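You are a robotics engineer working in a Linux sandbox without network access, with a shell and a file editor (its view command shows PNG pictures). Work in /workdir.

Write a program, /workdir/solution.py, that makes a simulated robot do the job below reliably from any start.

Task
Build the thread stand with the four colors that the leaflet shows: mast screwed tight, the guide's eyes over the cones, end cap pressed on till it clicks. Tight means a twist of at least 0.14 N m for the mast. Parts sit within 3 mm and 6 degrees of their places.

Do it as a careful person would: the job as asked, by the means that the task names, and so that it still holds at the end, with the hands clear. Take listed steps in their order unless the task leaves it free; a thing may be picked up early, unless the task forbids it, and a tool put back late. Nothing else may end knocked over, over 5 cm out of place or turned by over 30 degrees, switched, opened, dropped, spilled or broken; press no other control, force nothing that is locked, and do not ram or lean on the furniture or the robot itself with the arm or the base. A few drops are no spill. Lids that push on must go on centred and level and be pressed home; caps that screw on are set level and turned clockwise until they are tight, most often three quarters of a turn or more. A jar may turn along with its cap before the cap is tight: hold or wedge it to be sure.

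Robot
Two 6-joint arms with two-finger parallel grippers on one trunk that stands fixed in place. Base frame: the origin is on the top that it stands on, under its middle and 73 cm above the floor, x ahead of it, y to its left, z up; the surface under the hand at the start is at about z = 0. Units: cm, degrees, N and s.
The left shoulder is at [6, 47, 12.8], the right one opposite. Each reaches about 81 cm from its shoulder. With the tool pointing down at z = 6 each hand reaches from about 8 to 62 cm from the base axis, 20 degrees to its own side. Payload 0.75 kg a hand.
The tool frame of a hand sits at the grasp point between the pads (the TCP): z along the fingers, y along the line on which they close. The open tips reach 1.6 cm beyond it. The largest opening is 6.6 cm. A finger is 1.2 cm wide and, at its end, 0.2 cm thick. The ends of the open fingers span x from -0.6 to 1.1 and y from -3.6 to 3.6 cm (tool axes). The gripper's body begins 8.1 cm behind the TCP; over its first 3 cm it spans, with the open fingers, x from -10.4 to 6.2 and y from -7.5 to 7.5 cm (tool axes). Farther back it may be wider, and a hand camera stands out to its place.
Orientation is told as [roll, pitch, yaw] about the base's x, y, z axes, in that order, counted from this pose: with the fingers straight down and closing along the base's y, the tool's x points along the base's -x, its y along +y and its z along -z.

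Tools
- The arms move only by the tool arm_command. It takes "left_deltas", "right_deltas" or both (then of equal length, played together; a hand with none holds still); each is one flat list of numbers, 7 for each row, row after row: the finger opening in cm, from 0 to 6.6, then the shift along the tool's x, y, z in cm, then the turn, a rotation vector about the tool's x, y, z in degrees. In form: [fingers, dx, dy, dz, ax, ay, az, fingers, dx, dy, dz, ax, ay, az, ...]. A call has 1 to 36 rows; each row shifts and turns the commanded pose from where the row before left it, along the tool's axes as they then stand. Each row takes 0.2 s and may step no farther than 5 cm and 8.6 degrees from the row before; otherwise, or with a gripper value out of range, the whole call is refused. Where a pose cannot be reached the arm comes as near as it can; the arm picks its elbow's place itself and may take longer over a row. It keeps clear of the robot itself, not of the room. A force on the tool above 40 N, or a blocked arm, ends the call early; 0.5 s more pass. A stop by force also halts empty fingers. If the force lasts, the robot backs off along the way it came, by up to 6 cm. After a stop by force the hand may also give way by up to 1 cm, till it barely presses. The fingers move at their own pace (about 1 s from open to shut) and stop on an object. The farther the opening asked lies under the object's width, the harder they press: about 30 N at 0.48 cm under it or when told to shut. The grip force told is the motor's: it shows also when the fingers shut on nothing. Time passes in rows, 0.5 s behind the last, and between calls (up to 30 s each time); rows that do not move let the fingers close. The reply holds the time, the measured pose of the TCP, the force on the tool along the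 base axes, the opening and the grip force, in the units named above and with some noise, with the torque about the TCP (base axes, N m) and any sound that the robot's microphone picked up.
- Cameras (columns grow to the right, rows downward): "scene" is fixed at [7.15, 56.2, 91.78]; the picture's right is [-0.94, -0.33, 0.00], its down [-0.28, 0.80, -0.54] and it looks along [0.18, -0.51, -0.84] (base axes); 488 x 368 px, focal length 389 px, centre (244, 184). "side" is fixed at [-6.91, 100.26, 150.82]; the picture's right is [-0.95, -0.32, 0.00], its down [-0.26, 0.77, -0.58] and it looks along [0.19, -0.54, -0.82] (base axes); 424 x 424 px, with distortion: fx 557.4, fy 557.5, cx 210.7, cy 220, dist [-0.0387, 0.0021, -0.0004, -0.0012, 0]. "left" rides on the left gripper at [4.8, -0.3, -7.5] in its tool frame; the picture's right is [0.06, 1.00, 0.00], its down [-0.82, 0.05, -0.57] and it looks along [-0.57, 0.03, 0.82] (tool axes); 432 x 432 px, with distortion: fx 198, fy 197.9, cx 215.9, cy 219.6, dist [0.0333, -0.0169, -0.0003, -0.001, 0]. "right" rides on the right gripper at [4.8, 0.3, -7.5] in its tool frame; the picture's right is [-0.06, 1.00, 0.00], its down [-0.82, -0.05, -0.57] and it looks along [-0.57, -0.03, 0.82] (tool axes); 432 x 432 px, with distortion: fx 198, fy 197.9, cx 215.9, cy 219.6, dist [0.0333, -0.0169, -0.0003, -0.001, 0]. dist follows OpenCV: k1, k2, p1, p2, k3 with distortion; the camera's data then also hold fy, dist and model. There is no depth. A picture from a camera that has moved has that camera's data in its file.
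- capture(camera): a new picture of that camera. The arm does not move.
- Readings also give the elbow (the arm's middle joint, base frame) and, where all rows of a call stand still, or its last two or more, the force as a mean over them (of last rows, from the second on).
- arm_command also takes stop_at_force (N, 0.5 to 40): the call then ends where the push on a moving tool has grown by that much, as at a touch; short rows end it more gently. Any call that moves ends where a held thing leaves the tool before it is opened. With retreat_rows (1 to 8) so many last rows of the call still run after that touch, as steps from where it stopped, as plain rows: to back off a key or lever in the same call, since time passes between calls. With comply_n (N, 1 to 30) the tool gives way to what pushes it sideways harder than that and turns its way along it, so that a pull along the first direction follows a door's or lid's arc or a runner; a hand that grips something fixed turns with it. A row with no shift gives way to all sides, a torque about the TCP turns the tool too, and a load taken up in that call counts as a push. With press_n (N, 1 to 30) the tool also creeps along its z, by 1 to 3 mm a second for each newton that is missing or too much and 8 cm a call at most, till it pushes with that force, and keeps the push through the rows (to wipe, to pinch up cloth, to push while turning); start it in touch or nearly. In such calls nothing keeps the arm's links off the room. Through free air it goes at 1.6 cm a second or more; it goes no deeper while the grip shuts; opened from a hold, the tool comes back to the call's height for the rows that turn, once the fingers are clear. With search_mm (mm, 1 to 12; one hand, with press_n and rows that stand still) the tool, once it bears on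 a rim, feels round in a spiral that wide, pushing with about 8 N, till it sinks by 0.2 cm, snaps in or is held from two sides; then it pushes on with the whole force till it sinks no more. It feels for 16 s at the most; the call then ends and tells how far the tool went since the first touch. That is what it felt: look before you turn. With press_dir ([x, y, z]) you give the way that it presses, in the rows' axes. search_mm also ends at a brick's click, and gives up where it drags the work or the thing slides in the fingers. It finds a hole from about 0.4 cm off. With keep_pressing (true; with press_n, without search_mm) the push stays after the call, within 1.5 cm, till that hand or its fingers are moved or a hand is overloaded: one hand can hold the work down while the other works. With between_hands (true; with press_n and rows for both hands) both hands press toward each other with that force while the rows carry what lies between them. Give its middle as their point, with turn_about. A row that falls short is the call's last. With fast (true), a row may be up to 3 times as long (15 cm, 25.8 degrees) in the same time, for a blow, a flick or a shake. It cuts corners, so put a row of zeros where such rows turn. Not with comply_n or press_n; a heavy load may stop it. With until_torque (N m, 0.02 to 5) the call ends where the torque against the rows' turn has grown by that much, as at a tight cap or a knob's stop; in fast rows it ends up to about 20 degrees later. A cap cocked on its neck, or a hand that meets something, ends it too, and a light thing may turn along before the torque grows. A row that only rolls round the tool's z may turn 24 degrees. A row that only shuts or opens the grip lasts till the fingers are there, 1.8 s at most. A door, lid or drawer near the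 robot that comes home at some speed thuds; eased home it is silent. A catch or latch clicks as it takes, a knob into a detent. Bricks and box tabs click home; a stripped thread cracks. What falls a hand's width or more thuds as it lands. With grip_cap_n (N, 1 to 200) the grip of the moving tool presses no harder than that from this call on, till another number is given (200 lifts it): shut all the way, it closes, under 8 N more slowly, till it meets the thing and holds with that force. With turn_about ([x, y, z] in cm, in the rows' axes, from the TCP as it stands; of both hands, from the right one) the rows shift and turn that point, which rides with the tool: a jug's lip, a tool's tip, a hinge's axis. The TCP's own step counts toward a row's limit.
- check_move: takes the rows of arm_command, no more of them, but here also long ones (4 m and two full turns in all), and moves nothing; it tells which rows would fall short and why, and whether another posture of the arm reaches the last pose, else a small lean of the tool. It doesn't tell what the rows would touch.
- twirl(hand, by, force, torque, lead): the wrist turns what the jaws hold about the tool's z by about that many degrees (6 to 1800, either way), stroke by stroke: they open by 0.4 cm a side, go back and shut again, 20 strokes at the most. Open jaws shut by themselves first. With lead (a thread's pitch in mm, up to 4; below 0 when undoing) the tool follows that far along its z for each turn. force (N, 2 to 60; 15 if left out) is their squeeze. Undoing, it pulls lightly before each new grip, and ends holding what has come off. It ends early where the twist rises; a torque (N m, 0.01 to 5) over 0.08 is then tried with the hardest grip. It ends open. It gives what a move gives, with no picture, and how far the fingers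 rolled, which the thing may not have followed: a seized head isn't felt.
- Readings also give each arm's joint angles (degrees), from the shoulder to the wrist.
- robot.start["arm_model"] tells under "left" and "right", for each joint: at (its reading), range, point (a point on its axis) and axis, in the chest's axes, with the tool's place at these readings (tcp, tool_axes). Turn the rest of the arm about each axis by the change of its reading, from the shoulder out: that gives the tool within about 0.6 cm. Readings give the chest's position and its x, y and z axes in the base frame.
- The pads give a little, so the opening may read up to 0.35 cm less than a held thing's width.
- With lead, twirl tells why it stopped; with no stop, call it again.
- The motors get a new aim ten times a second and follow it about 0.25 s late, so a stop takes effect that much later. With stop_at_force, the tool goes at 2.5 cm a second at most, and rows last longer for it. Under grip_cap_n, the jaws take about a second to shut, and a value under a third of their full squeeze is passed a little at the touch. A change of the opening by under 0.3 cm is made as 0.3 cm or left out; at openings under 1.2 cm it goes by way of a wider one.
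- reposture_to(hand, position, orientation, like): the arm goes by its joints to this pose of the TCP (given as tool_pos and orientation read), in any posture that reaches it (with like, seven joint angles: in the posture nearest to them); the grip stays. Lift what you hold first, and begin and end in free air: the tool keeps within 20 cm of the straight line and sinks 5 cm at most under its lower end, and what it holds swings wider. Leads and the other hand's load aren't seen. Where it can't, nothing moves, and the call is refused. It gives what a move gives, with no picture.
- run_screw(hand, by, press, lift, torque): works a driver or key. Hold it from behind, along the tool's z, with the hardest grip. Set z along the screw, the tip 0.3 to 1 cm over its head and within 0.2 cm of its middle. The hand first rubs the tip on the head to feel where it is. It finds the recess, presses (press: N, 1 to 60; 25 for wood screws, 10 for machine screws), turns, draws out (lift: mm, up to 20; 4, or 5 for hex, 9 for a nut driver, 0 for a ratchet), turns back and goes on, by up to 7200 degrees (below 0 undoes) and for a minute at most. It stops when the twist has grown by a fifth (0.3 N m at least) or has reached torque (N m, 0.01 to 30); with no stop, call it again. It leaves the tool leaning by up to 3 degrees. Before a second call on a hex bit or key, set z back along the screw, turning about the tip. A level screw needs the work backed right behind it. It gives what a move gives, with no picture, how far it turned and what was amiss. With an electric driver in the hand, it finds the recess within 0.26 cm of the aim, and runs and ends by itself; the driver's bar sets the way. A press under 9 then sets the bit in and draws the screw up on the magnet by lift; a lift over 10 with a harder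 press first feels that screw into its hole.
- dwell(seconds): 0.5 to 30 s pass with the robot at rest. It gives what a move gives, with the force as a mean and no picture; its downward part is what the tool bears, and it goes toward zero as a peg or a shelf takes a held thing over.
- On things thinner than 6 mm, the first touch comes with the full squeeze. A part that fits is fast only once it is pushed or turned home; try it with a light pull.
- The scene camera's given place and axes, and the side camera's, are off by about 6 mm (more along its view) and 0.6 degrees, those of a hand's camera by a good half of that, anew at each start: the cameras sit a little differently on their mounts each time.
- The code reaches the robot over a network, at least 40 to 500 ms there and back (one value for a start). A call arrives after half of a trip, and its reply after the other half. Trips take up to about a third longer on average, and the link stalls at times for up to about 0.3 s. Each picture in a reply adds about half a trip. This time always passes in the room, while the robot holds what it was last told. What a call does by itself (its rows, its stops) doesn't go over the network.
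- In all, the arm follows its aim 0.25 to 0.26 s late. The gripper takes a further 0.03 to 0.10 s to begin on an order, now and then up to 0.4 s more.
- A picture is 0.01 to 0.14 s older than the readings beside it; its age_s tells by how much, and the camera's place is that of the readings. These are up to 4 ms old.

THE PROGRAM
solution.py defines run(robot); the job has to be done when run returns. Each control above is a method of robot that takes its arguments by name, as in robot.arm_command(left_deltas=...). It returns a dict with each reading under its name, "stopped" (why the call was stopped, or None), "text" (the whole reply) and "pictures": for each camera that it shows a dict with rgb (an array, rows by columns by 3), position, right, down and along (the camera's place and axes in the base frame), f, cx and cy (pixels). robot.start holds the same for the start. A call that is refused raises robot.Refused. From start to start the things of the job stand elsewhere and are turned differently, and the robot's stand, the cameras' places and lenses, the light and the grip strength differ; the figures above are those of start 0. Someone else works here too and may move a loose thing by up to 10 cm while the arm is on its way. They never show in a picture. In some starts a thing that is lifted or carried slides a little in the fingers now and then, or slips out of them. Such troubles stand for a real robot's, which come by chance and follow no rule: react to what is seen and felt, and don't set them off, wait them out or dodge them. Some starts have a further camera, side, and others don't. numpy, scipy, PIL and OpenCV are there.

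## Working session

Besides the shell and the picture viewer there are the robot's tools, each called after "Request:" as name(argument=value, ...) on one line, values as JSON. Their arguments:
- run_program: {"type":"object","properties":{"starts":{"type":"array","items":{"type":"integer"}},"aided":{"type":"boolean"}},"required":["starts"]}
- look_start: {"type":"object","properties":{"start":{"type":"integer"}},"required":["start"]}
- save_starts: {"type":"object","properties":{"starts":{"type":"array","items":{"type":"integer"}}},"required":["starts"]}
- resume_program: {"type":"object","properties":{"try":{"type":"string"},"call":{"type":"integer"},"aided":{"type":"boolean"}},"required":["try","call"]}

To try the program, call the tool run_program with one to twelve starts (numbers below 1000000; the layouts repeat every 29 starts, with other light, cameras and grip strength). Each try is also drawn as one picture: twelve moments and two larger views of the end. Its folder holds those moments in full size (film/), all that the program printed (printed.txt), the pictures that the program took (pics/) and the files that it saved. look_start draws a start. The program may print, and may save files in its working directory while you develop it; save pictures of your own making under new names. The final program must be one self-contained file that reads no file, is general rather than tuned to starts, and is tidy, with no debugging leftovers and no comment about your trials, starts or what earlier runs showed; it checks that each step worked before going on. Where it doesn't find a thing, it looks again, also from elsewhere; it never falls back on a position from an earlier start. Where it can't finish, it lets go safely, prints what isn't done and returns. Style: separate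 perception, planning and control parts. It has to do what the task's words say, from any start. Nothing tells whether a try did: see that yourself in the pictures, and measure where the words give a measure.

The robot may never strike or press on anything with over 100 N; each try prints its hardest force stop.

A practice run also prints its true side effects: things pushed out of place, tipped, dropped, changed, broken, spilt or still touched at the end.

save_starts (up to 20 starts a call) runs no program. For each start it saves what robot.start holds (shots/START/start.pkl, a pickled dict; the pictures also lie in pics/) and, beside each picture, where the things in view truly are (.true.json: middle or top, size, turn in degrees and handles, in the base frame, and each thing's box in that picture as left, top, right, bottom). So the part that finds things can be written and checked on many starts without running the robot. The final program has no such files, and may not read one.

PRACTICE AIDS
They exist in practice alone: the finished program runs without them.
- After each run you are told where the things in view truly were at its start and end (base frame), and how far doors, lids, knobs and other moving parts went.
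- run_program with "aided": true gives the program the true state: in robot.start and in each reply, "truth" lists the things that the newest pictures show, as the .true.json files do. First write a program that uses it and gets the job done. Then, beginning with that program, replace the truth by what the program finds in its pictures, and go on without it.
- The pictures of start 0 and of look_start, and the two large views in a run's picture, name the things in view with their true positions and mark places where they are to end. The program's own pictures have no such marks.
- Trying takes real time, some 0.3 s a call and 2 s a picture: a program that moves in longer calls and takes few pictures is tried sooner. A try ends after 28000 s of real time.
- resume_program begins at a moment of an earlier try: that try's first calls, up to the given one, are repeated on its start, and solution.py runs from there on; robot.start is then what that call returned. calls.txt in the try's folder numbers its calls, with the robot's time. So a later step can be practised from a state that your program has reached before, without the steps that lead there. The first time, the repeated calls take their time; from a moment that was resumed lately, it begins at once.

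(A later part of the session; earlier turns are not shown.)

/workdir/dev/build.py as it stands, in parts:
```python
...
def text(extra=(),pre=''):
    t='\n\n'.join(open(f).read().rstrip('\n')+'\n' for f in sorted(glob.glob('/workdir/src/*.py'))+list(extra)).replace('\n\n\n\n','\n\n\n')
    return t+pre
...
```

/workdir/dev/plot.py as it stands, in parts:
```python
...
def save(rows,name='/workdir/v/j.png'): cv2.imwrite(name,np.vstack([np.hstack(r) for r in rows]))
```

Request:
run_program(starts=[181,182,183,184,185,186,187,188,189,190,191,192])

```text
start 181: the program ran to its end; ended at 775 s after 515 calls; force stops 0; side effects: none; picture: runs/069_start181/film.png
truly, at the start (base frame, cm): cone stand base middle [23.4, -0.5, 4.6], turned 130.0 degrees; cone holder middle [34.1, 29.3, 3.0], turned 51.0 degrees; cone holder middle [35.3, 48.0, 2.7], turned -73.0 degrees; cone holder middle [34.3, 21.2, 3.0], turned -3.0 degrees; cone holder middle [44.5, 42.9, 3.0], turned -34.0 degrees; blue thread cone middle [45.9, -24.8, 6.1], turned -13.0 degrees; white thread cone middle [31.3, -40.4, 6.1], turned -1.0 degrees; black thread cone middle [40.0, -37.7, 6.1], turned -162.0 degrees; beige thread cone middle [35.7, -19.8, 6.1], turned -89.0 degrees; thread guide middle [44.4, 23.1, 1.6], turned 91.0 degrees; mast middle [27.1, 41.4, 13.8], turned -89.0 degrees; end cap middle [33.1, 39.1, 1.9], turned -123.0 degrees; red thread cone middle [26.8, -28.9, 6.1], turned -89.0 degrees; green work board middle [35.0, 1.7, 0.5], turned -89.0 degrees; leaflet middle [61.9, 15.3, 13.3], turned -85.0 degrees; peg block middle [27.1, 41.4, 2.5], turned -89.0 degrees
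truly, at the end (base frame, cm): cone stand base middle [23.1, -0.7, 4.6], turned 132.0 degrees; cone holder middle [27.5, -1.8, 4.4], turned 30.0 degrees; cone holder middle [17.4, 9.3, 4.1], turned -178.0 degrees; cone holder middle [32.5, -7.4, 4.6], turned -37.0 degrees; cone holder middle [22.4, 3.7, 4.3], turned -109.0 degrees; blue thread cone middle [32.3, -7.4, 8.2], turned 21.0 degrees; white thread cone middle [27.4, -1.7, 8.0], turned 83.0 degrees; black thread cone middle [22.2, 3.7, 7.8], turned 172.0 degrees; beige thread cone middle [17.3, 9.5, 7.7], turned -38.0 degrees; thread guide middle [21.8, -1.4, 24.1], turned 131.0 degrees; mast middle [20.0, -3.2, 14.6], turned -142.0 degrees; end cap middle [19.6, -3.2, 25.8], turned -175.0 degrees; red thread cone middle [26.9, -28.9, 6.1], turned -89.0 degrees; peg block middle [27.1, 41.4, 2.5], turned -89.0 degrees
The leaflet shows: blue, white, black, beige
The thread stand is built.

start 182: the program ran to its end; ended at 757 s after 498 calls; force stops 0; side effects: none; picture: runs/069_start182/film.png
truly, at the start (base frame, cm): cone stand base middle [29.8, 7.0, 4.8], turned -90.0 degrees; cone holder middle [26.0, 29.0, 3.0], turned -90.0 degrees; cone holder middle [26.0, 37.8, 3.0], turned -90.0 degrees; cone holder middle [34.8, 29.0, 3.0], turned -90.0 degrees; cone holder middle [42.6, 53.3, 2.7], turned 93.0 degrees; blue thread cone middle [40.5, -25.8, 6.1], turned -40.0 degrees; white thread cone middle [26.0, -14.5, 6.1], turned -90.0 degrees; black thread cone middle [33.1, -36.2, 6.1], turned 179.0 degrees; beige thread cone middle [35.0, -14.5, 6.1], turned -90.0 degrees; thread guide middle [43.2, 7.0, 1.6], turned -90.0 degrees; mast middle [27.0, 46.8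, 13.8], turned -90.0 degrees; end cap middle [44.7, 37.6, 1.9], turned 162.0 degrees; red thread cone middle [26.0, -23.5, 6.1], turned -90.0 degrees; green work board middle [34.5, 7.0, 0.5], turned -90.0 degrees; peg block middle [27.0, 46.8, 2.5], turned -90.0 degrees; leaflet middle [61.9, 18.8, 13.3], turned -87.0 degrees
truly, at the end (base frame, cm): cone stand base middle [29.8, 7.0, 4.8], turned -90.0 degrees; cone holder middle [27.2, 10.7, 4.6], turned -93.0 degrees; cone holder middle [27.2, -4.2, 4.6], turned 179.0 degrees; cone holder middle [27.3, 18.2, 4.6], turned -104.0 degrees; cone holder middle [27.3, 3.2, 4.6], turned 7.0 degrees; blue thread cone middle [27.3, 18.0, 8.1], turned 48.0 degrees; white thread cone middle [27.1, 10.6, 8.1], turned 15.0 degrees; black thread cone middle [27.2, 3.3, 8.1], turned -135.0 degrees; beige thread cone middle [27.1, -4.2, 8.1], turned -83.0 degrees; thread guide middle [30.7, 6.9, 24.4], turned -90.0 degrees; mast middle [33.5, 7.0, 15.0], turned -139.0 degrees; end cap middle [33.5, 7.0, 26.1], turned 122.0 degrees; red thread cone middle [26.0, -23.5, 6.1], turned -90.0 degrees; peg block middle [27.0, 46.8, 2.5], turned -90.0 degrees
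The leaflet shows: blue, white, black, beige
The thread stand is built.

start 183: the program ran to its end; ended at 651 s after 428 calls; force stops 0; side effects: none; picture: runs/069_start183/film.png
truly, at the start (base frame, cm): cone stand base middle [29.8, 7.0, 4.8], turned -90.0 degrees; cone holder middle [26.0, 29.0, 3.0], turned -90.0 degrees; cone holder middle [26.0, 37.8, 3.0], turned -90.0 degrees; cone holder middle [35.3, 27.0, 3.0], turned 11.0 degrees; cone holder middle [43.0, 51.4, 3.0], turned -91.0 degrees; blue thread cone middle [33.3, -25.0, 6.1], turned -2.0 degrees; white thread cone middle [47.4, -17.2, 6.1], turned 55.0 degrees; black thread cone middle [44.3, -25.6, 6.1], turned -172.0 degrees; beige thread cone middle [35.0, -14.5, 6.1], turned -90.0 degrees; thread guide middle [43.2, 7.0, 1.6], turned -90.0 degrees; mast middle [27.2, 46.0, 13.8], turned -103.0 degrees; end cap middle [40.0, 43.1, 1.9], turned -11.0 degrees; green work board middle [34.5, 7.0, 0.5], turned -90.0 degrees; red thread cone middle [26.0, -23.5, 6.1], turned -90.0 degrees; leaflet middle [59.9, 22.9, 13.3], turned -88.0 degrees; peg block middle [27.0, 46.8, 2.5], turned -90.0 degrees
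truly, at the end (base frame, cm): cone stand base middle [29.8, 7.0, 4.8], turned -90.0 degrees; cone holder middle [27.4, 3.3, 4.6], turned -90.0 degrees; cone holder middle [27.3, -4.2, 4.6], turned -174.0 degrees; cone holder middle [27.4, 18.2, 4.6], turned 8.0 degrees; cone holder middle [27.4, 10.7, 4.6], turned -154.0 degrees; blue thread cone middle [27.3, 18.2, 8.1], turned 113.0 degrees; white thread cone middle [27.5, 10.7, 8.1], turned 164.0 degrees; black thread cone middle [27.4, 3.4, 8.1], turned -129.0 degrees; beige thread cone middle [27.2, -4.1, 8.1], turned -73.0 degrees; thread guide middle [30.7, 7.0, 24.4], turned -89.0 degrees; mast middle [33.5, 7.0, 15.0], turned -142.0 degrees; end cap middle [33.5, 7.0, 26.1], turned -50.0 degrees; red thread cone middle [26.0, -23.5, 6.1], turned -90.0 degrees; peg block middle [27.0, 46.8, 2.5], turned -90.0 degrees
The leaflet shows: blue, white, black, beige
The thread stand is built.

start 184: the program ran to its end; ended at 776 s after 403 calls; force stops 0; side effects: none; picture: runs/069_start184/film.png
truly, at the start (base frame, cm): cone stand base middle [23.0, 0.4, 4.6], turned 123.0 degrees; cone holder middle [43.7, 34.1, 3.0], turned 103.0 degrees; cone holder middle [26.0, 32.8, 3.0], turned -90.0 degrees; cone holder middle [34.8, 24.0, 3.0], turned -90.0 degrees; cone holder middle [36.0, 33.4, 3.0], turned -19.0 degrees; blue thread cone middle [44.2, -26.1, 6.1], turned 30.0 degrees; white thread cone middle [37.0, -38.9, 6.1], turned -47.0 degrees; black thread cone middle [26.0, -37.5, 6.1], turned -90.0 degrees; beige thread cone middle [35.0, -19.5, 6.1], turned -90.0 degrees; thread guide middle [43.2, 2.0, 1.6], turned -90.0 degrees; mast middle [27.0, 41.8,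 13.8], turned -90.0 degrees; end cap middle [43.2, 26.7, 1.9], turned -140.0 degrees; green work board middle [34.5, 2.0, 0.5], turned -90.0 degrees; red thread cone middle [26.0, -28.5, 6.1], turned -90.0 degrees; leaflet middle [61.2, 18.6, 13.3], turned -85.0 degrees; peg block middle [27.0, 41.8, 2.5], turned -90.0 degrees
truly, at the end (base frame, cm): cone stand base middle [22.8, 0.3, 4.6], turned 124.0 degrees; cone holder middle [27.0, -1.3, 4.5], turned 76.0 degrees; cone holder middle [18.6, 11.0, 4.2], turned 159.0 degrees; cone holder middle [31.1, -7.5, 4.6], turned -154.0 degrees; cone holder middle [22.8, 4.8, 4.3], turned -68.0 degrees; blue thread cone middle [30.8, -7.6, 8.2], turned 61.0 degrees; white thread cone middle [26.9, -1.2, 8.0], turned 35.0 degrees; black thread cone middle [22.7, 4.8, 7.9], turned -158.0 degrees; beige thread cone middle [18.4, 11.1, 7.7], turned -93.0 degrees; thread guide middle [21.3, -0.2, 24.1], turned 125.0 degrees; mast middle [19.4, -1.7, 14.6], turned -144.0 degrees; end cap middle [19.0, -1.7, 25.8], turned 132.0 degrees; red thread cone middle [26.0, -28.5, 6.1], turned -90.0 degrees; peg block middle [27.0, 41.8, 2.5], turned -90.0 degrees
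The leaflet shows: blue, white, black, beige
The thread stand is built.

start 185: the program ran to its end; ended at 865 s after 473 calls; force stops 0; side effects: none; picture: runs/069_start185/film.png
truly, at the start (base frame, cm): cone stand base middle [26.0, 1.6, 4.8], turned 72.0 degrees; cone holder middle [44.1, 36.6, 3.0], turned 103.0 degrees; cone holder middle [26.0, 32.8, 3.0], turned -90.0 degrees; cone holder middle [34.8, 24.0, 3.0], turned -90.0 degrees; cone holder middle [40.4, 46.6, 3.0], turned 80.0 degrees; blue thread cone middle [33.1, -32.3, 6.1], turned 99.0 degrees; white thread cone middle [43.6, -29.1, 6.1], turned -146.0 degrees; black thread cone middle [32.2, -41.6, 6.1], turned 92.0 degrees; beige thread cone middle [35.0, -19.5, 6.1], turned -90.0 degrees; thread guide middle [43.4, 4.7, 1.6], turned -93.0 degrees; mast middle [27.0, 41.8, 13.8], turned -90.0 degrees; end cap middle [41.5, 27.9, 1.9], turned 123.0 degrees; green work board middle [34.5, 2.0, 0.5], turned -90.0 degrees; red thread cone middle [26.0, -28.5, 6.1], turned -90.0 degrees; leaflet middle [62.7, 14.0, 13.3], turned -90.0 degrees; peg block middle [27.0, 41.8, 2.5], turned -90.0 degrees
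truly, at the end (base frame, cm): cone stand base middle [26.0, 1.6, 4.8], turned 72.0 degrees; cone holder middle [27.3, -2.7, 4.6], turned 45.0 degrees; cone holder middle [31.9, 11.5, 4.6], turned 161.0 degrees; cone holder middle [24.9, -9.8, 4.6], turned -87.0 degrees; cone holder middle [29.6, 4.4, 4.6], turned -2.0 degrees; blue thread cone middle [24.9, -9.7, 8.1], turned 174.0 degrees; white thread cone middle [27.3, -2.6, 8.1], turned -102.0 degrees; black thread cone middle [29.7, 4.5, 8.1], turned 119.0 degrees; beige thread cone middle [31.8, 11.5, 8.1], turned -44.0 degrees; thread guide middle [25.2, 1.9, 24.4], turned 71.0 degrees; mast middle [22.5, 2.8, 15.0], turned -116.0 degrees; end cap middle [22.5, 2.8, 26.1], turned 95.0 degrees; red thread cone middle [26.0, -28.5, 6.1], turned -90.0 degrees; peg block middle [27.0, 41.8, 2.5], turned -90.0 degrees
The leaflet shows: blue, white, black, beige
The thread stand is built.

start 186: the program ran to its end; ended at 756 s after 451 calls; force stops 0; side effects: none; picture: runs/069_start186/film.png
truly, at the start (base frame, cm): cone stand base middle [29.8, 2.0, 4.8], turned -90.0 degrees; cone holder middle [26.0, 24.0, 3.0], turned -90.0 degrees; cone holder middle [42.1, 43.2, 3.0], turned 26.0 degrees; cone holder middle [35.5, 22.0, 3.0], turned -144.0 degrees; cone holder middle [46.2, 25.2, 3.0], turned -173.0 degrees; blue thread cone middle [38.5, -28.1, 6.1], turned -62.0 degrees; white thread cone middle [26.0, -19.5, 6.1], turned -90.0 degrees; black thread cone middle [38.6, -38.5, 6.1], turned -50.0 degrees; beige thread cone middle [34.3, -18.1, 6.1], turned 76.0 degrees; thread guide middle [43.2, 2.0, 1.6], turned -90.0 degrees; mast middle [27.0, 41.8, 13.8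], turned -90.0 degrees; end cap middle [47.3, 32.9, 1.9], turned -36.0 degrees; green work board middle [34.5, 2.0, 0.5], turned -90.0 degrees; red thread cone middle [26.0, -28.5, 6.1], turned -90.0 degrees; leaflet middle [62.1, 6.5, 13.3], turned -93.0 degrees; peg block middle [27.0, 41.8, 2.5], turned -90.0 degrees
truly, at the end (base frame, cm): cone stand base middle [29.8, 2.0, 4.8], turned -90.0 degrees; cone holder middle [27.4, -1.7, 4.6], turned -104.0 degrees; cone holder middle [27.3, 13.2, 4.6], turned -29.0 degrees; cone holder middle [27.4, 5.8, 4.6], turned -174.0 degrees; cone holder middle [27.3, -9.3, 4.6], turned 153.0 degrees; blue thread cone middle [27.4, 13.3, 8.1], turned -166.0 degrees; white thread cone middle [27.3, 5.8, 8.1], turned 12.0 degrees; black thread cone middle [27.4, -1.6, 8.1], turned -3.0 degrees; beige thread cone middle [27.4, -9.2, 8.1], turned 96.0 degrees; thread guide middle [30.7, 2.0, 24.4], turned -90.0 degrees; mast middle [33.5, 2.0, 15.0], turned -138.0 degrees; end cap middle [33.5, 2.0, 26.1], turned -55.0 degrees; red thread cone middle [26.0, -28.5, 6.1], turned -90.0 degrees; peg block middle [27.0, 41.8, 2.5], turned -90.0 degrees
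The leaflet shows: blue, white, black, beige
The thread stand is built.

start 187: the program ran to its end; ended at 822 s after 500 calls; force stops 0; side effects: none; picture: runs/069_start187/film.png
truly, at the start (base frame, cm): cone stand base middle [25.6, 3.4, 4.8], turned 89.0 degrees; cone holder middle [44.6, 40.1, 3.0], turned 54.0 degrees; cone holder middle [34.7, 33.1, 3.0], turned 126.0 degrees; cone holder middle [34.8, 24.0, 3.0], turned -90.0 degrees; cone holder middle [35.0, 42.0, 3.0], turned 81.0 degrees; blue thread cone middle [33.2, -50.8, 2.2], turned -153.0 degrees; white thread cone middle [26.0, -19.5, 6.1], turned -90.0 degrees; black thread cone middle [45.6, -25.0, 6.1], turned 73.0 degrees; beige thread cone middle [35.0, -19.5, 6.1], turned -90.0 degrees; thread guide middle [43.2, 2.0, 1.6], turned -90.0 degrees; mast middle [27.0, 41.8, 13.8], turned -90.0 degrees; end cap middle [44.0, 31.1, 1.9], turned -81.0 degrees; green work board middle [34.5, 2.0, 0.5], turned -90.0 degrees; red thread cone middle [26.0, -28.5, 6.1], turned -90.0 degrees; peg block middle [27.0, 41.8, 2.5], turned -90.0 degrees; leaflet middle [63.3, 9.2, 13.3], turned -89.0 degrees
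truly, at the end (base frame, cm): cone stand base middle [25.2, 3.5, 4.8], turned 87.0 degrees; cone holder middle [27.6, -0.4, 4.6], turned -9.0 degrees; cone holder middle [27.9, 7.1, 4.6], turned 96.0 degrees; cone holder middle [27.3, -7.9, 4.6], turned -93.0 degrees; cone holder middle [28.2, 14.5, 4.6], turned 155.0 degrees; blue thread cone middle [27.3, -7.8, 8.1], turned 87.0 degrees; white thread cone middle [27.5, -0.4, 8.1], turned -66.0 degrees; black thread cone middle [28.0, 7.2, 8.1], turned 139.0 degrees; beige thread cone middle [28.3, 14.4, 8.1], turned -29.0 degrees; thread guide middle [24.3, 3.4, 24.4], turned 86.0 degrees; mast middle [21.5, 3.6, 15.0], turned -139.0 degrees; end cap middle [21.5, 3.6, 26.1], turned -106.0 degrees; red thread cone middle [26.0, -28.5, 6.1], turned -90.0 degrees; peg block middle [27.0, 41.8, 2.5], turned -90.0 degrees
The leaflet shows: blue, white, black, beige
The thread stand is built.

start 188: the program ran to its end; ended at 934 s after 486 calls; force stops 0; side effects: none; picture: runs/069_start188/film.png
truly, at the start (base frame, cm): cone stand base middle [24.9, 0.8, 4.8], turned 100.0 degrees; cone holder middle [26.0, 24.0, 3.0], turned -90.0 degrees; cone holder middle [45.4, 35.1, 3.0], turned -23.0 degrees; cone holder middle [34.8, 24.0, 3.0], turned -90.0 degrees; cone holder middle [43.1, 46.2, 3.0], turned -159.0 degrees; blue thread cone middle [35.4, -31.2, 6.1], turned 56.0 degrees; white thread cone middle [44.8, -25.1, 6.1], turned 111.0 degrees; black thread cone middle [32.9, -51.3, 2.2], turned -7.0 degrees; beige thread cone middle [35.0, -19.5, 6.1], turned -90.0 degrees; thread guide middle [39.5, -0.3, 1.6], turned 92.0 degrees; mast middle [27.0, 41.8, 13.8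], turned -90.0 degrees; end cap middle [36.5, 44.4, 1.9], turned 77.0 degrees; red thread cone middle [26.0, -28.5, 6.1], turned -90.0 degrees; green work board middle [34.5, 2.0, 0.5], turned -90.0 degrees; leaflet middle [61.5, 10.6, 13.3], turned -87.0 degrees; peg block middle [27.0, 41.8, 2.5], turned -90.0 degrees
truly, at the end (base frame, cm): cone stand base middle [24.6, 0.7, 4.8], turned 102.0 degrees; cone holder middle [29.4, -9.8, 4.6], turned -95.0 degrees; cone holder middle [24.7, 12.2, 4.6], turned -97.0 degrees; cone holder middle [27.8, -2.4, 4.6], turned -109.0 degrees; cone holder middle [26.3, 4.8, 4.6], turned 138.0 degrees; blue thread cone middle [29.3, -9.9, 8.1], turned 89.0 degrees; white thread cone middle [27.8, -2.5, 8.1], turned 173.0 degrees; black thread cone middle [26.4, 4.8, 8.1], turned 22.0 degrees; beige thread cone middle [24.8, 12.1, 8.1], turned -57.0 degrees; thread guide middle [23.7, 0.5, 24.4], turned 102.0 degrees; mast middle [21.0, -0.1, 15.0], turned -145.0 degrees; end cap middle [21.0, -0.1, 26.1], turned 4.0 degrees; red thread cone middle [26.0, -28.6, 6.1], turned -90.0 degrees; peg block middle [27.0, 41.6, 2.5], turned -90.0 degrees
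The leaflet shows: blue, white, black, beige
white cone: the white cone is no longer where it was
The thread stand is built.

start 189: the program ran to its end; ended at 668 s after 411 calls; force stops 0; side effects: none; picture: runs/069_start189/film.png
truly, at the start (base frame, cm): cone stand base middle [23.1, 10.9, 4.7], turned -118.0 degrees; cone holder middle [26.0, 34.0, 3.0], turned -90.0 degrees; cone holder middle [26.0, 42.8, 3.0], turned -90.0 degrees; cone holder middle [34.8, 34.0, 3.0], turned -90.0 degrees; cone holder middle [45.1, 52.6, 3.0], turned 179.0 degrees; blue thread cone middle [43.0, -17.2, 6.1], turned 98.0 degrees; white thread cone middle [33.6, -30.8, 6.1], turned -76.0 degrees; black thread cone middle [26.0, -27.5, 6.1], turned -90.0 degrees; beige thread cone middle [35.0, -9.5, 6.1], turned -90.0 degrees; thread guide middle [43.2, 12.0, 1.6], turned -90.0 degrees; mast middle [27.0, 51.8, 13.8], turned -90.0 degrees; end cap middle [44.3, 47.2, 1.9], turned 6.0 degrees; red thread cone middle [26.0, -18.5, 6.1], turned -90.0 degrees; green work board middle [34.5, 12.0, 0.5], turned -90.0 degrees; leaflet middle [60.5, 24.9, 13.3], turned -90.0 degrees; peg block middle [27.0, 51.8, 2.5], turned -90.0 degrees
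truly, at the end (base frame, cm): cone stand base middle [23.0, 10.9, 4.7], turned -118.0 degrees; cone holder middle [22.4, 15.3, 4.4], turned -125.0 degrees; cone holder middle [15.5, 2.1, 3.9], turned -107.0 degrees; cone holder middle [25.9, 22.0, 4.6], turned -130.0 degrees; cone holder middle [19.0, 8.8, 4.1], turned 67.0 degrees; blue thread cone middle [25.7, 22.1, 8.2], turned 129.0 degrees; white thread cone middle [22.1, 15.3, 7.9], turned -125.0 degrees; black thread cone middle [18.8, 8.8, 7.7], turned -56.0 degrees; beige thread cone middle [15.2, 2.1, 7.4], turned -61.0 degrees; thread guide middle [22.3, 10.5, 24.3], turned -117.0 degrees; mast middle [25.5, 9.1, 15.0], turned -171.0 degrees; end cap middle [24.7, 9.1, 26.2], turned -13.0 degrees; red thread cone middle [26.0, -18.5, 6.1], turned -90.0 degrees; peg block middle [27.0, 51.8, 2.5], turned -90.0 degrees; green work board middle [34.5, 12.0, 0.5], turned -90.0 degrees; leaflet middle [60.5, 24.9, 13.3], turned -90.0 degrees
The leaflet shows: blue, white, black, beige
The thread stand is built.

start 190: the program ran to its end; ended at 1054 s after 645 calls; force stops 0; side effects: none; picture: runs/069_start190/film.png
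truly, at the start (base frame, cm): cone stand base middle [29.8, 2.0, 4.8], turned -90.0 degrees; cone holder middle [26.0, 24.0, 3.0], turned -90.0 degrees; cone holder middle [43.3, 37.5, 3.0], turned -154.0 degrees; cone holder middle [34.8, 24.0, 3.0], turned -90.0 degrees; cone holder middle [35.5, 43.9, 3.0], turned -9.0 degrees; blue thread cone middle [38.7, -38.3, 6.1], turned -72.0 degrees; white thread cone middle [26.0, -19.5, 6.1], turned -90.0 degrees; black thread cone middle [38.4, -29.2, 6.1], turned -139.0 degrees; beige thread cone middle [35.0, -19.5, 6.1], turned -90.0 degrees; thread guide middle [43.2, 2.0, 1.6], turned -90.0 degrees; mast middle [27.0, 41.8, 13.8], turned -90.0 degrees; end cap middle [43.1, 48.7, 1.1], turned -168.0 degrees; red thread cone middle [26.0, -28.5, 6.1], turned -90.0 degrees; green work board middle [34.5, 2.0, 0.5], turned -90.0 degrees; leaflet middle [62.8, 17.3, 13.3], turned -88.0 degrees; peg block middle [27.0, 41.8, 2.5], turned -90.0 degrees
truly, at the end (base frame, cm): cone stand base middle [29.8, 2.0, 4.8], turned -90.0 degrees; cone holder middle [27.3, -1.7, 4.6], turned -103.0 degrees; cone holder middle [27.3, 5.8, 4.6], turned 166.0 degrees; cone holder middle [27.3, 13.2, 4.6], turned -109.0 degrees; cone holder middle [27.3, -9.3, 4.6], turned 43.0 degrees; blue thread cone middle [27.3, 13.3, 8.1], turned -22.0 degrees; white thread cone middle [27.4, 5.9, 8.1], turned -69.0 degrees; black thread cone middle [27.2, -1.6, 8.1], turned -106.0 degrees; beige thread cone middle [27.3, -9.2, 8.1], turned -64.0 degrees; thread guide middle [30.7, 2.0, 24.3], turned -89.0 degrees; mast middle [33.5, 2.0, 15.0], turned -134.0 degrees; end cap middle [13.5, -13.8, 1.0], turned 66.0 degrees; red thread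 cone middle [26.0, -28.5, 6.1], turned -90.0 degrees; peg block middle [27.0, 41.8, 2.5], turned -90.0 degrees
The leaflet shows: blue, white, black, beige
white cone: the white cone is not where it was
end cap: the end cap is not where it was
end cap: the end cap is not where it was
end cap: the end cap is not where it was
end cap: the end cap is not where it was
end cap: the end cap is not where it was
end cap: the end cap is not where it was
Stopped: gave up on the end cap. Not done: end cap.

start 191: the program ran to its end; ended at 719 s after 419 calls; force stops 0; side effects: none; picture: runs/069_start191/film.png
truly, at the start (base frame, cm): cone stand base middle [20.3, 0.8, 4.4], turned 56.0 degrees; cone holder middle [26.6, 24.3, 3.0], turned -90.0 degrees; cone holder middle [35.3, 32.4, 3.0], turned -162.0 degrees; cone holder middle [35.4, 24.3, 3.0], turned -90.0 degrees; cone holder middle [45.9, 32.1, 3.0], turned -120.0 degrees; blue thread cone middle [36.6, -36.7, 6.1], turned 3.0 degrees; white thread cone middle [26.6, -19.2, 6.1], turned -90.0 degrees; black thread cone middle [26.7, -37.2, 6.1], turned -90.0 degrees; beige thread cone middle [35.6, -19.2, 6.1], turned -90.0 degrees; thread guide middle [43.8, 2.3, 1.6], turned -90.0 degrees; mast middle [27.5, 42.1, 13.8], turned -90.0 degrees; end cap middle [39.3, 38.6, 1.9], turned -71.0 degrees; green work board middle [35.1, 2.3, 0.5], turned -90.0 degrees; red thread cone middle [26.7, -28.2, 6.1], turned -90.0 degrees; leaflet middle [62.1, 16.7, 13.3], turned -88.0 degrees; peg block middle [27.5, 42.1, 2.5], turned -90.0 degrees
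truly, at the end (base frame, cm): cone stand base middle [19.8, 1.0, 4.4], turned 54.0 degrees; cone holder middle [15.2, -9.6, 3.9], turned -137.0 degrees; cone holder middle [24.1, 2.6, 4.4], turned 129.0 degrees; cone holder middle [19.7, -3.5, 4.1], turned -135.0 degrees; cone holder middle [28.4, 8.6, 4.7], turned -146.0 degrees; blue thread cone middle [15.0, -9.6, 7.4], turned 62.0 degrees; white thread cone middle [19.6, -3.5, 7.7], turned -74.0 degrees; black thread cone middle [23.8, 2.7, 7.9], turned -89.0 degrees; beige thread cone middle [28.1, 8.7, 8.2], turned -42.0 degrees; thread guide middle [18.0, 1.4, 23.9], turned 53.0 degrees; mast middle [16.2, 3.2, 14.4], turned -148.0 degrees; end cap middle [15.5, 3.2, 25.5], turned -166.0 degrees; red thread cone middle [26.7, -28.2, 6.1], turned -90.0 degrees; peg block middle [27.5, 42.1, 2.5], turned -90.0 degrees
The leaflet shows: blue, white, black, beige
The thread stand is built.

start 192: the program ran to its end; ended at 844 s after 511 calls; force stops 0; side effects: none; picture: runs/069_start192/film.png
truly, at the start (base frame, cm): cone stand base middle [29.8, 2.0, 4.8], turned -90.0 degrees; cone holder middle [26.0, 24.0, 3.0], turned -90.0 degrees; cone holder middle [43.3, 31.8, 3.0], turned 160.0 degrees; cone holder middle [34.8, 24.0, 3.0], turned -90.0 degrees; cone holder middle [34.8, 32.8, 3.0], turned -90.0 degrees; blue thread cone middle [45.2, -26.3, 6.1], turned -108.0 degrees; white thread cone middle [26.0, -19.5, 6.1], turned -90.0 degrees; black thread cone middle [37.3, -39.6, 6.1], turned -73.0 degrees; beige thread cone middle [35.0, -19.5, 6.1], turned -90.0 degrees; thread guide middle [43.2, 2.0, 1.6], turned -90.0 degrees; mast middle [27.0, 41.8,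 13.8], turned -90.0 degrees; end cap middle [42.3, 39.1, 1.9], turned 100.0 degrees; red thread cone middle [26.0, -28.5, 6.1], turned -90.0 degrees; green work board middle [34.5, 2.0, 0.5], turned -90.0 degrees; peg block middle [27.0, 41.8, 2.5], turned -90.0 degrees; leaflet middle [62.6, 15.3, 13.3], turned -89.0 degrees
truly, at the end (base frame, cm): cone stand base middle [29.8, 2.0, 4.8], turned -90.0 degrees; cone holder middle [27.3, 5.7, 4.6], turned -112.0 degrees; cone holder middle [27.3, -1.7, 4.6], turned 127.0 degrees; cone holder middle [27.3, 13.3, 4.6], turned -102.0 degrees; cone holder middle [27.4, -9.2, 4.6], turned -163.0 degrees; blue thread cone middle [27.4, 13.5, 8.1], turned -66.0 degrees; white thread cone middle [27.3, 5.8, 8.1], turned -68.0 degrees; black thread cone middle [27.1, -1.7, 8.1], turned -18.0 degrees; beige thread cone middle [27.4, -9.2, 8.1], turned -67.0 degrees; thread guide middle [30.7, 1.9, 24.4], turned -89.0 degrees; mast middle [33.5, 2.0, 15.0], turned -127.0 degrees; end cap middle [33.5, 2.0, 26.1], turned 63.0 degrees; red thread cone middle [26.0, -28.5, 6.1], turned -90.0 degrees; peg block middle [27.0, 41.8, 2.5], turned -90.0 degrees
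The leaflet shows: blue, white, black, beige
The thread stand is built.
```

```bash
cd /workdir && md5sum solution.py final_candidate2.py && ls runs/069_start190 && cat runs/069_start190/printed.txt && ls runs/069_start190/pics | wc -l && ls runs/069_start190/pics | tail -5 && tail -n 30 runs/069_start190/calls.txt | cut -c1-200; cat dev/sheet.py
```

```text
7ce94abffa6970e55b6759054abb214a  solution.py
7ce94abffa6970e55b6759054abb214a  final_candidate2.py
calls.txt
film
film.png
pics
printed.txt
solution.py
The leaflet shows: blue, white, black, beige
white cone: the white cone is not where it was
end cap: the end cap is not where it was
end cap: the end cap is not where it was
end cap: the end cap is not where it was
end cap: the end cap is not where it was
end cap: the end cap is not where it was
end cap: the end cap is not where it was
Stopped: gave up on the end cap. Not done: end cap.
438
691_right.png
693_right.json
693_right.png
696_left.json
696_left.png
616 1008.1 s arm_command
617 1008.2 s capture
618 1008.3 s capture
619 1011.7 s arm_command
620 1011.8 s capture
621 1011.9 s capture
622 1013.9 s arm_command
623 1013.9 s capture
624 1014.0 s capture
625 1017.9 s arm_command
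626 1017.9 s capture
627 1018.0 s capture
628 1020.4 s arm_command
629 1020.5 s capture
630 1020.6 s capture
631 1024.4 s arm_command
632 1024.5 s capture
633 1024.5 s capture
634 1027.8 s arm_command
635 1032.1 s arm_command
636 1032.1 s capture
637 1034.8 s arm_command
638 1034.8 s capture
639 1037.4 s arm_command
640 1037.5 s capture
641 1043.0 s arm_command
642 1048.4 s arm_command
643 1048.4 s capture
644 1049.3 s arm_command
645 1054.2 s arm_command
import sys,glob
from PIL import Image,ImageDraw
run,a,b=sys.argv[1],int(sys.argv[2]),int(sys.argv[3]); cols=int(sys.argv[4]) if len(sys.argv)>4 else 4
fs=sorted(f for f in glob.glob(f'/workdir/runs/{run}/pics/*.png') if not f.split('/')[-1].startswith('000'))[a-1:b]
W=Image.new('RGB',(432*cols,432*((len(fs)+cols-1)//cols)))
for i,f in enumerate(fs):
    m=Image.open(f).convert('RGB').point(lambda v:int(255*(v/255)**.7)); ImageDraw.Draw(m).text((4,4),f'{a+i} '+f.split('/')[-1],fill='red'); W.paste(m,(432*(i%cols),432*(i//cols)))
W.save('/workdir/v/'+(sys.argv[5] if len(sys.argv)>5 else 'm.png'))
```

View /workdir/runs/069_start190/film.png

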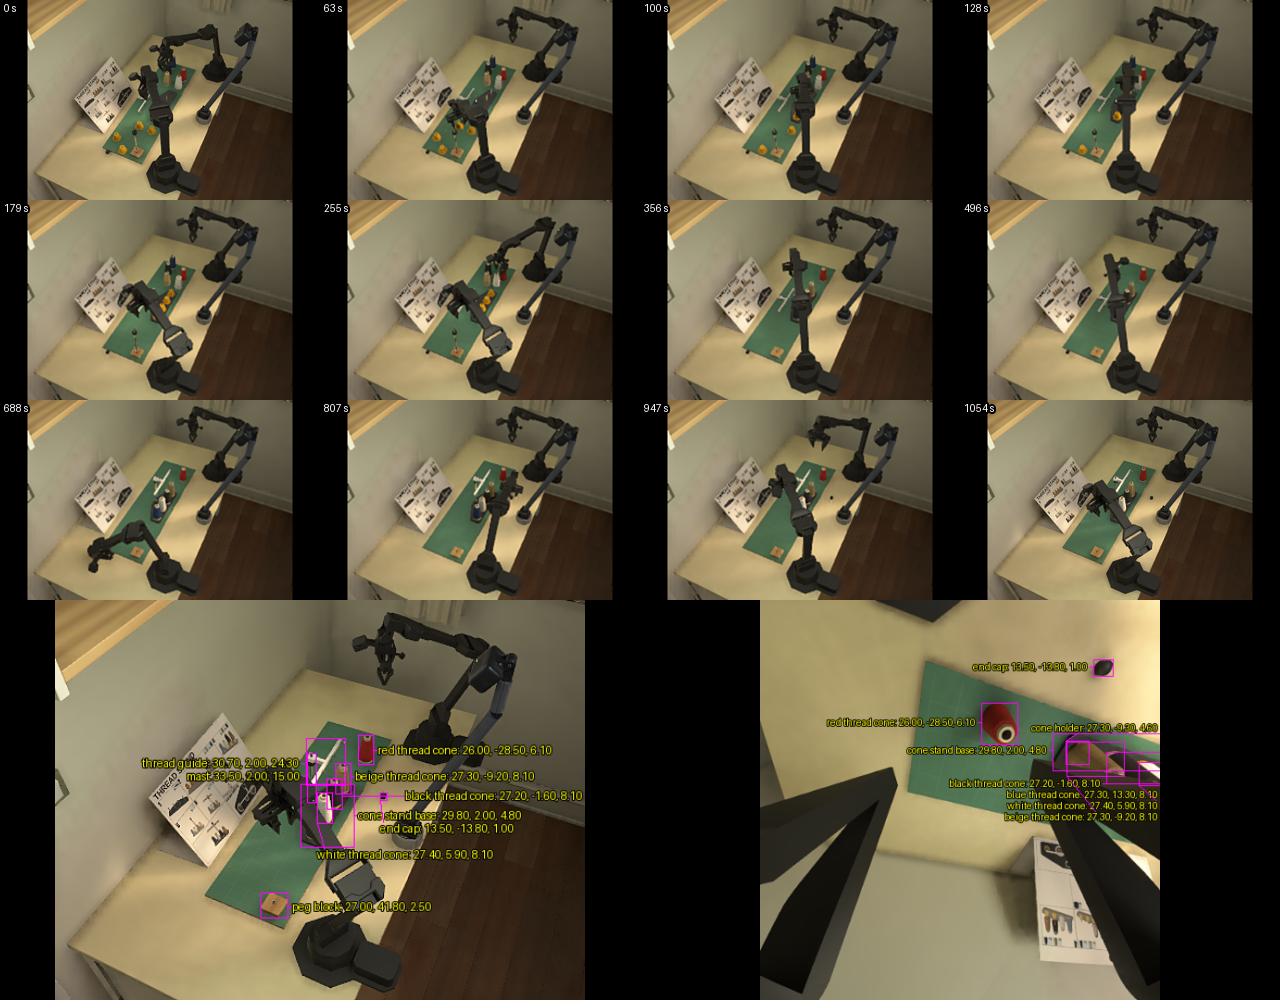

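```bash
cd /workdir && ls runs/069_start190/pics/*.png | grep -v 000_ | wc -l; grep -n "capture" runs/069_start190/calls.txt | wc -l; grep "capture" runs/069_start190/calls.txt | awk '{printf "%d:%s/%s ",NR,$1,$2}' | fold -w 200 | tail -9; python3 dev/sheet.py 069_start190 209 214 3 a.png
```

```text
215
215
6.5 100:402/638.4 101:404/643.0 102:414/654.5 103:416/659.1 104:420/666.0 105:422/672.7 106:424/675.5 107:426/678.2 108:428/684.6 109:433/690.2 110:437/711.8 111:443/719.0 112:446/727.5 113:448/730.2 
114:450/732.9 115:453/743.8 116:459/755.0 117:460/755.1 118:462/757.5 119:463/757.6 120:465/763.5 121:466/763.6 122:468/767.1 123:469/767.2 124:471/769.3 125:472/769.4 126:474/773.2 127:475/773.3 128:
477/775.8 129:478/775.9 130:480/779.8 131:481/779.9 132:484/787.6 133:486/790.3 134:488/793.0 135:491/806.6 136:497/818.1 137:498/818.2 138:500/820.7 139:501/820.8 140:503/826.7 141:504/826.8 142:506/
830.2 143:507/830.4 144:509/832.4 145:510/832.5 146:512/836.4 147:513/836.5 148:515/839.0 149:516/839.0 150:518/843.0 151:519/843.1 152:522/850.8 153:524/853.6 154:526/856.3 155:529/867.2 156:535/878.
4 157:536/878.5 158:538/880.9 159:539/881.0 160:541/886.9 161:542/887.0 162:544/890.5 163:545/890.6 164:547/892.6 165:548/892.8 166:550/896.6 167:551/896.7 168:553/899.2 169:554/899.3 170:556/903.2 17
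1:557/903.3 172:560/910.7 173:562/913.4 174:564/916.1 175:567/927.0 176:573/938.2 177:574/938.3 178:576/940.8 179:577/940.9 180:579/946.8 181:580/946.9 182:582/950.3 183:583/950.4 184:585/952.5 185:58
6/952.6 186:588/956.6 187:589/956.7 188:591/959.1 189:592/959.2 190:594/963.3 191:595/963.4 192:598/972.0 193:600/974.7 194:602/977.4 195:605/988.4 196:611/999.6 197:612/999.7 198:614/1002.2 199:615/1
002.3 200:617/1008.2 201:618/1008.3 202:620/1011.8 203:621/1011.9 204:623/1013.9 205:624/1014.0 206:626/1017.9 207:627/1018.0 208:629/1020.5 209:630/1020.6 210:632/1024.5 211:633/1024.5 212:636/1032.1
 213:638/1034.8 214:640/1037.5 215:643/1048.4 
```

View /workdir/v/a.png

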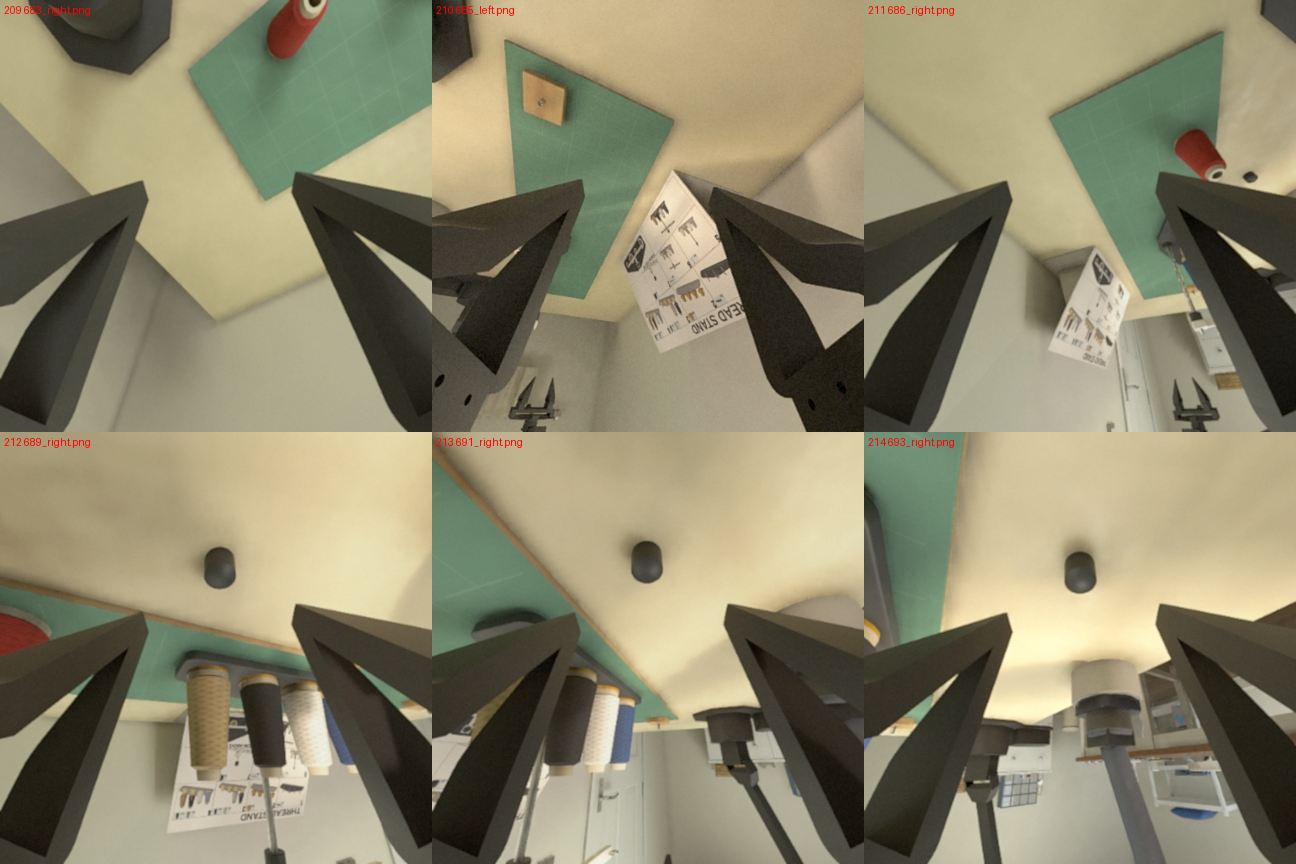

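```bash
cd /workdir && python3 - <<'E'
import glob
from PIL import Image,ImageDraw
fs=sorted(f for f in glob.glob('runs/069_start190/pics/*.png') if '/000_' not in f)
W=Image.new('RGB',(432*3,432*2))
for i,k in enumerate((111,115,135,155,195,215)):
    m=Image.open(fs[k-1]).convert('RGB'); ImageDraw.Draw(m).text((4,4),f'{k} '+fs[k-1].split('/')[-1],fill='red'); W.paste(m,(432*(i%3),432*(i//3)))
W.save('v/a.png'); print(fs[114],fs[214])
E
cat runs/069_start190/pics/696_left.json; sed -n 1,60p dev/t122.py; ls dev/*.py | tr '\n' ' '
```

```text
runs/069_start190/pics/500_left.png runs/069_start190/pics/696_left.png
{"position": [10.7, -4.77, 11.79], "right": [0.9522, 0.3054, -0.0008], "down": [0.18, -0.5591, 0.8092], "along": [0.2468, -0.7707, -0.5874], "f": 198.0, "cx": 215.9, "cy": 219.6, "fy": 197.9, "dist": [0.0333, -0.0169, -0.0003, -0.001, 0], "model": "radial", "age_s": 0.048}from S import *
import json
from PIL import Image
L,V=load('059_start179')
ref=V[100]; mount=ref.read_tool.inverse()@ref.read; true_mount=ref.tool.inverse()@ref.pose
def view(n,opening=1.07):
    j=json.load(open(f'/workdir/runs/058_start179/pics/{n}_left.json')); j['rgb']=np.array(Image.open(f'/workdir/runs/058_start179/pics/{n}_left.png').convert('RGB'))
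    v=View(j,'left',None,None,opening); v.read_tool=v.tool=v.read@mount.inverse(); v.pose=v.tool@true_mount; v.balance(ref.gains); return v
if __name__=='__main__':
  holds=guide_holds(-2.9,1.2); ims=[]
  for n in (411,414,416,420,429,432,434,436,438):
    v=view(n); pads=v.tool([0,0,1.1]); hold=[h for h in holds if abs(h.lean-20)<1]
    res=[]
    for h in hold:
        prior=v.tool@h.pose.inverse()
        if v.pose.local(prior([0,-4.9,0]))[1]>v.pose.local(prior.p)[1]: continue
        for piv in range(-30,31,10):
            p=prior.turned(v.tool.R[:,1]*piv,pads)
            f=fit_pose([v],GUIDE,p,(3,3,3,.25,.25,.4),(),pivot=p.local(pads),reaches=WIDE_SEARCH)
            rel=v.tool.inverse()@f.pose; 
            res.append((f.grade,f.share,f.count,np.degrees(np.arctan2(rel.axis[0],-rel.axis[2])),f.pose.local(pads),f.pose))
    res.sort(key=lambda r:-r[0])
    print(n,'tool lean %.1f'%(180-v.tool.tilt))
    for r in res[:4]: print('    %.2f %.2f %d pitch %.1f pads'%r[:4],r[4],'tilt %.1f/%.0f'%(r[5].tilt,heading(r[5].axis)))
    ims.append(overlay(v,[Part(GUIDE,res[0][5])],1,1.0))
  cv2.imwrite('/workdir/v/m.png',np.vstack([np.hstack(ims[i:i+3]) for i in (0,3,6)]))
dev/G.py dev/J.py dev/P.py dev/S.py dev/board.py dev/build.py dev/cachecal.py dev/capx.py dev/cell0.py dev/dbg.py dev/dbg2.py dev/drop.py dev/dry.py dev/e1.py dev/e2.py dev/e3.py dev/e4.py dev/e5.py dev/e6.py dev/e7.py dev/e8.py dev/ecommon.py dev/exp1.py dev/exp2.py dev/exp3.py dev/exp_joint.py dev/fake.py dev/gaps.py dev/geo.py dev/grid.py dev/gridfit.py dev/kin.py dev/leaf0.py dev/mont.py dev/only.py dev/plot.py dev/probe_lib.py dev/rec.py dev/rec_old.py dev/shapefit.py dev/sheet.py dev/showcaps.py dev/t1.py dev/t10.py dev/t100.py dev/t101.py dev/t102.py dev/t103.py dev/t104.py dev/t105.py dev/t106.py dev/t107.py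 dev/t109.py dev/t11.py dev/t110.py dev/t111.py dev/t112.py dev/t113.py dev/t114.py dev/t115.py dev/t116.py dev/t12.py dev/t120.py dev/t121.py dev/t122.py dev/t123.py dev/t124.py dev/t125.py dev/t126.py dev/t127.py dev/t128.py dev/t129.py dev/t13.py dev/t130.py dev/t131.py dev/t132.py dev/t133.py dev/t134.py dev/t14.py dev/t140.py dev/t15.py dev/t16.py dev/t17.py dev/t18.py dev/t19.py dev/t2.py dev/t20.py dev/t21.py dev/t22.py dev/t23.py dev/t24.py dev/t25.py dev/t26.py dev/t27.py dev/t28.py dev/t29.py dev/t3.py dev/t30.py dev/t31.py dev/t32.py dev/t33.py dev/t4.py dev/t40.py dev/t41.py dev/t42.py dev/t43.py dev/t44.py dev/t45.py dev/t46.py dev/t47.py dev/t48.py dev/t49.py dev/t5.py dev/t50.py dev/t51.py dev/t52.py dev/t53.py dev/t54.py dev/t55.py dev/t6.py dev/t60.py dev/t61.py dev/t62.py dev/t63.py dev/t64.py dev/t65.py dev/t66.py dev/t67.py dev/t7.py dev/t70.py dev/t71.py dev/t72.py dev/t73.py dev/t74.py dev/t75.py dev/t76.py dev/t77.py dev/t78.py dev/t79.py dev/t8.py dev/t80.py dev/t81.py dev/t82.py dev/t83.py dev/t84.py dev/t85.py dev/t9.py dev/t90.py dev/t91.py dev/t92.py dev/t93.py dev/t94.py dev/t95.py dev/t96.py dev/t97.py dev/t98.py dev/t99.py dev/truth.py dev/truthparts.py dev/turns.py 
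```

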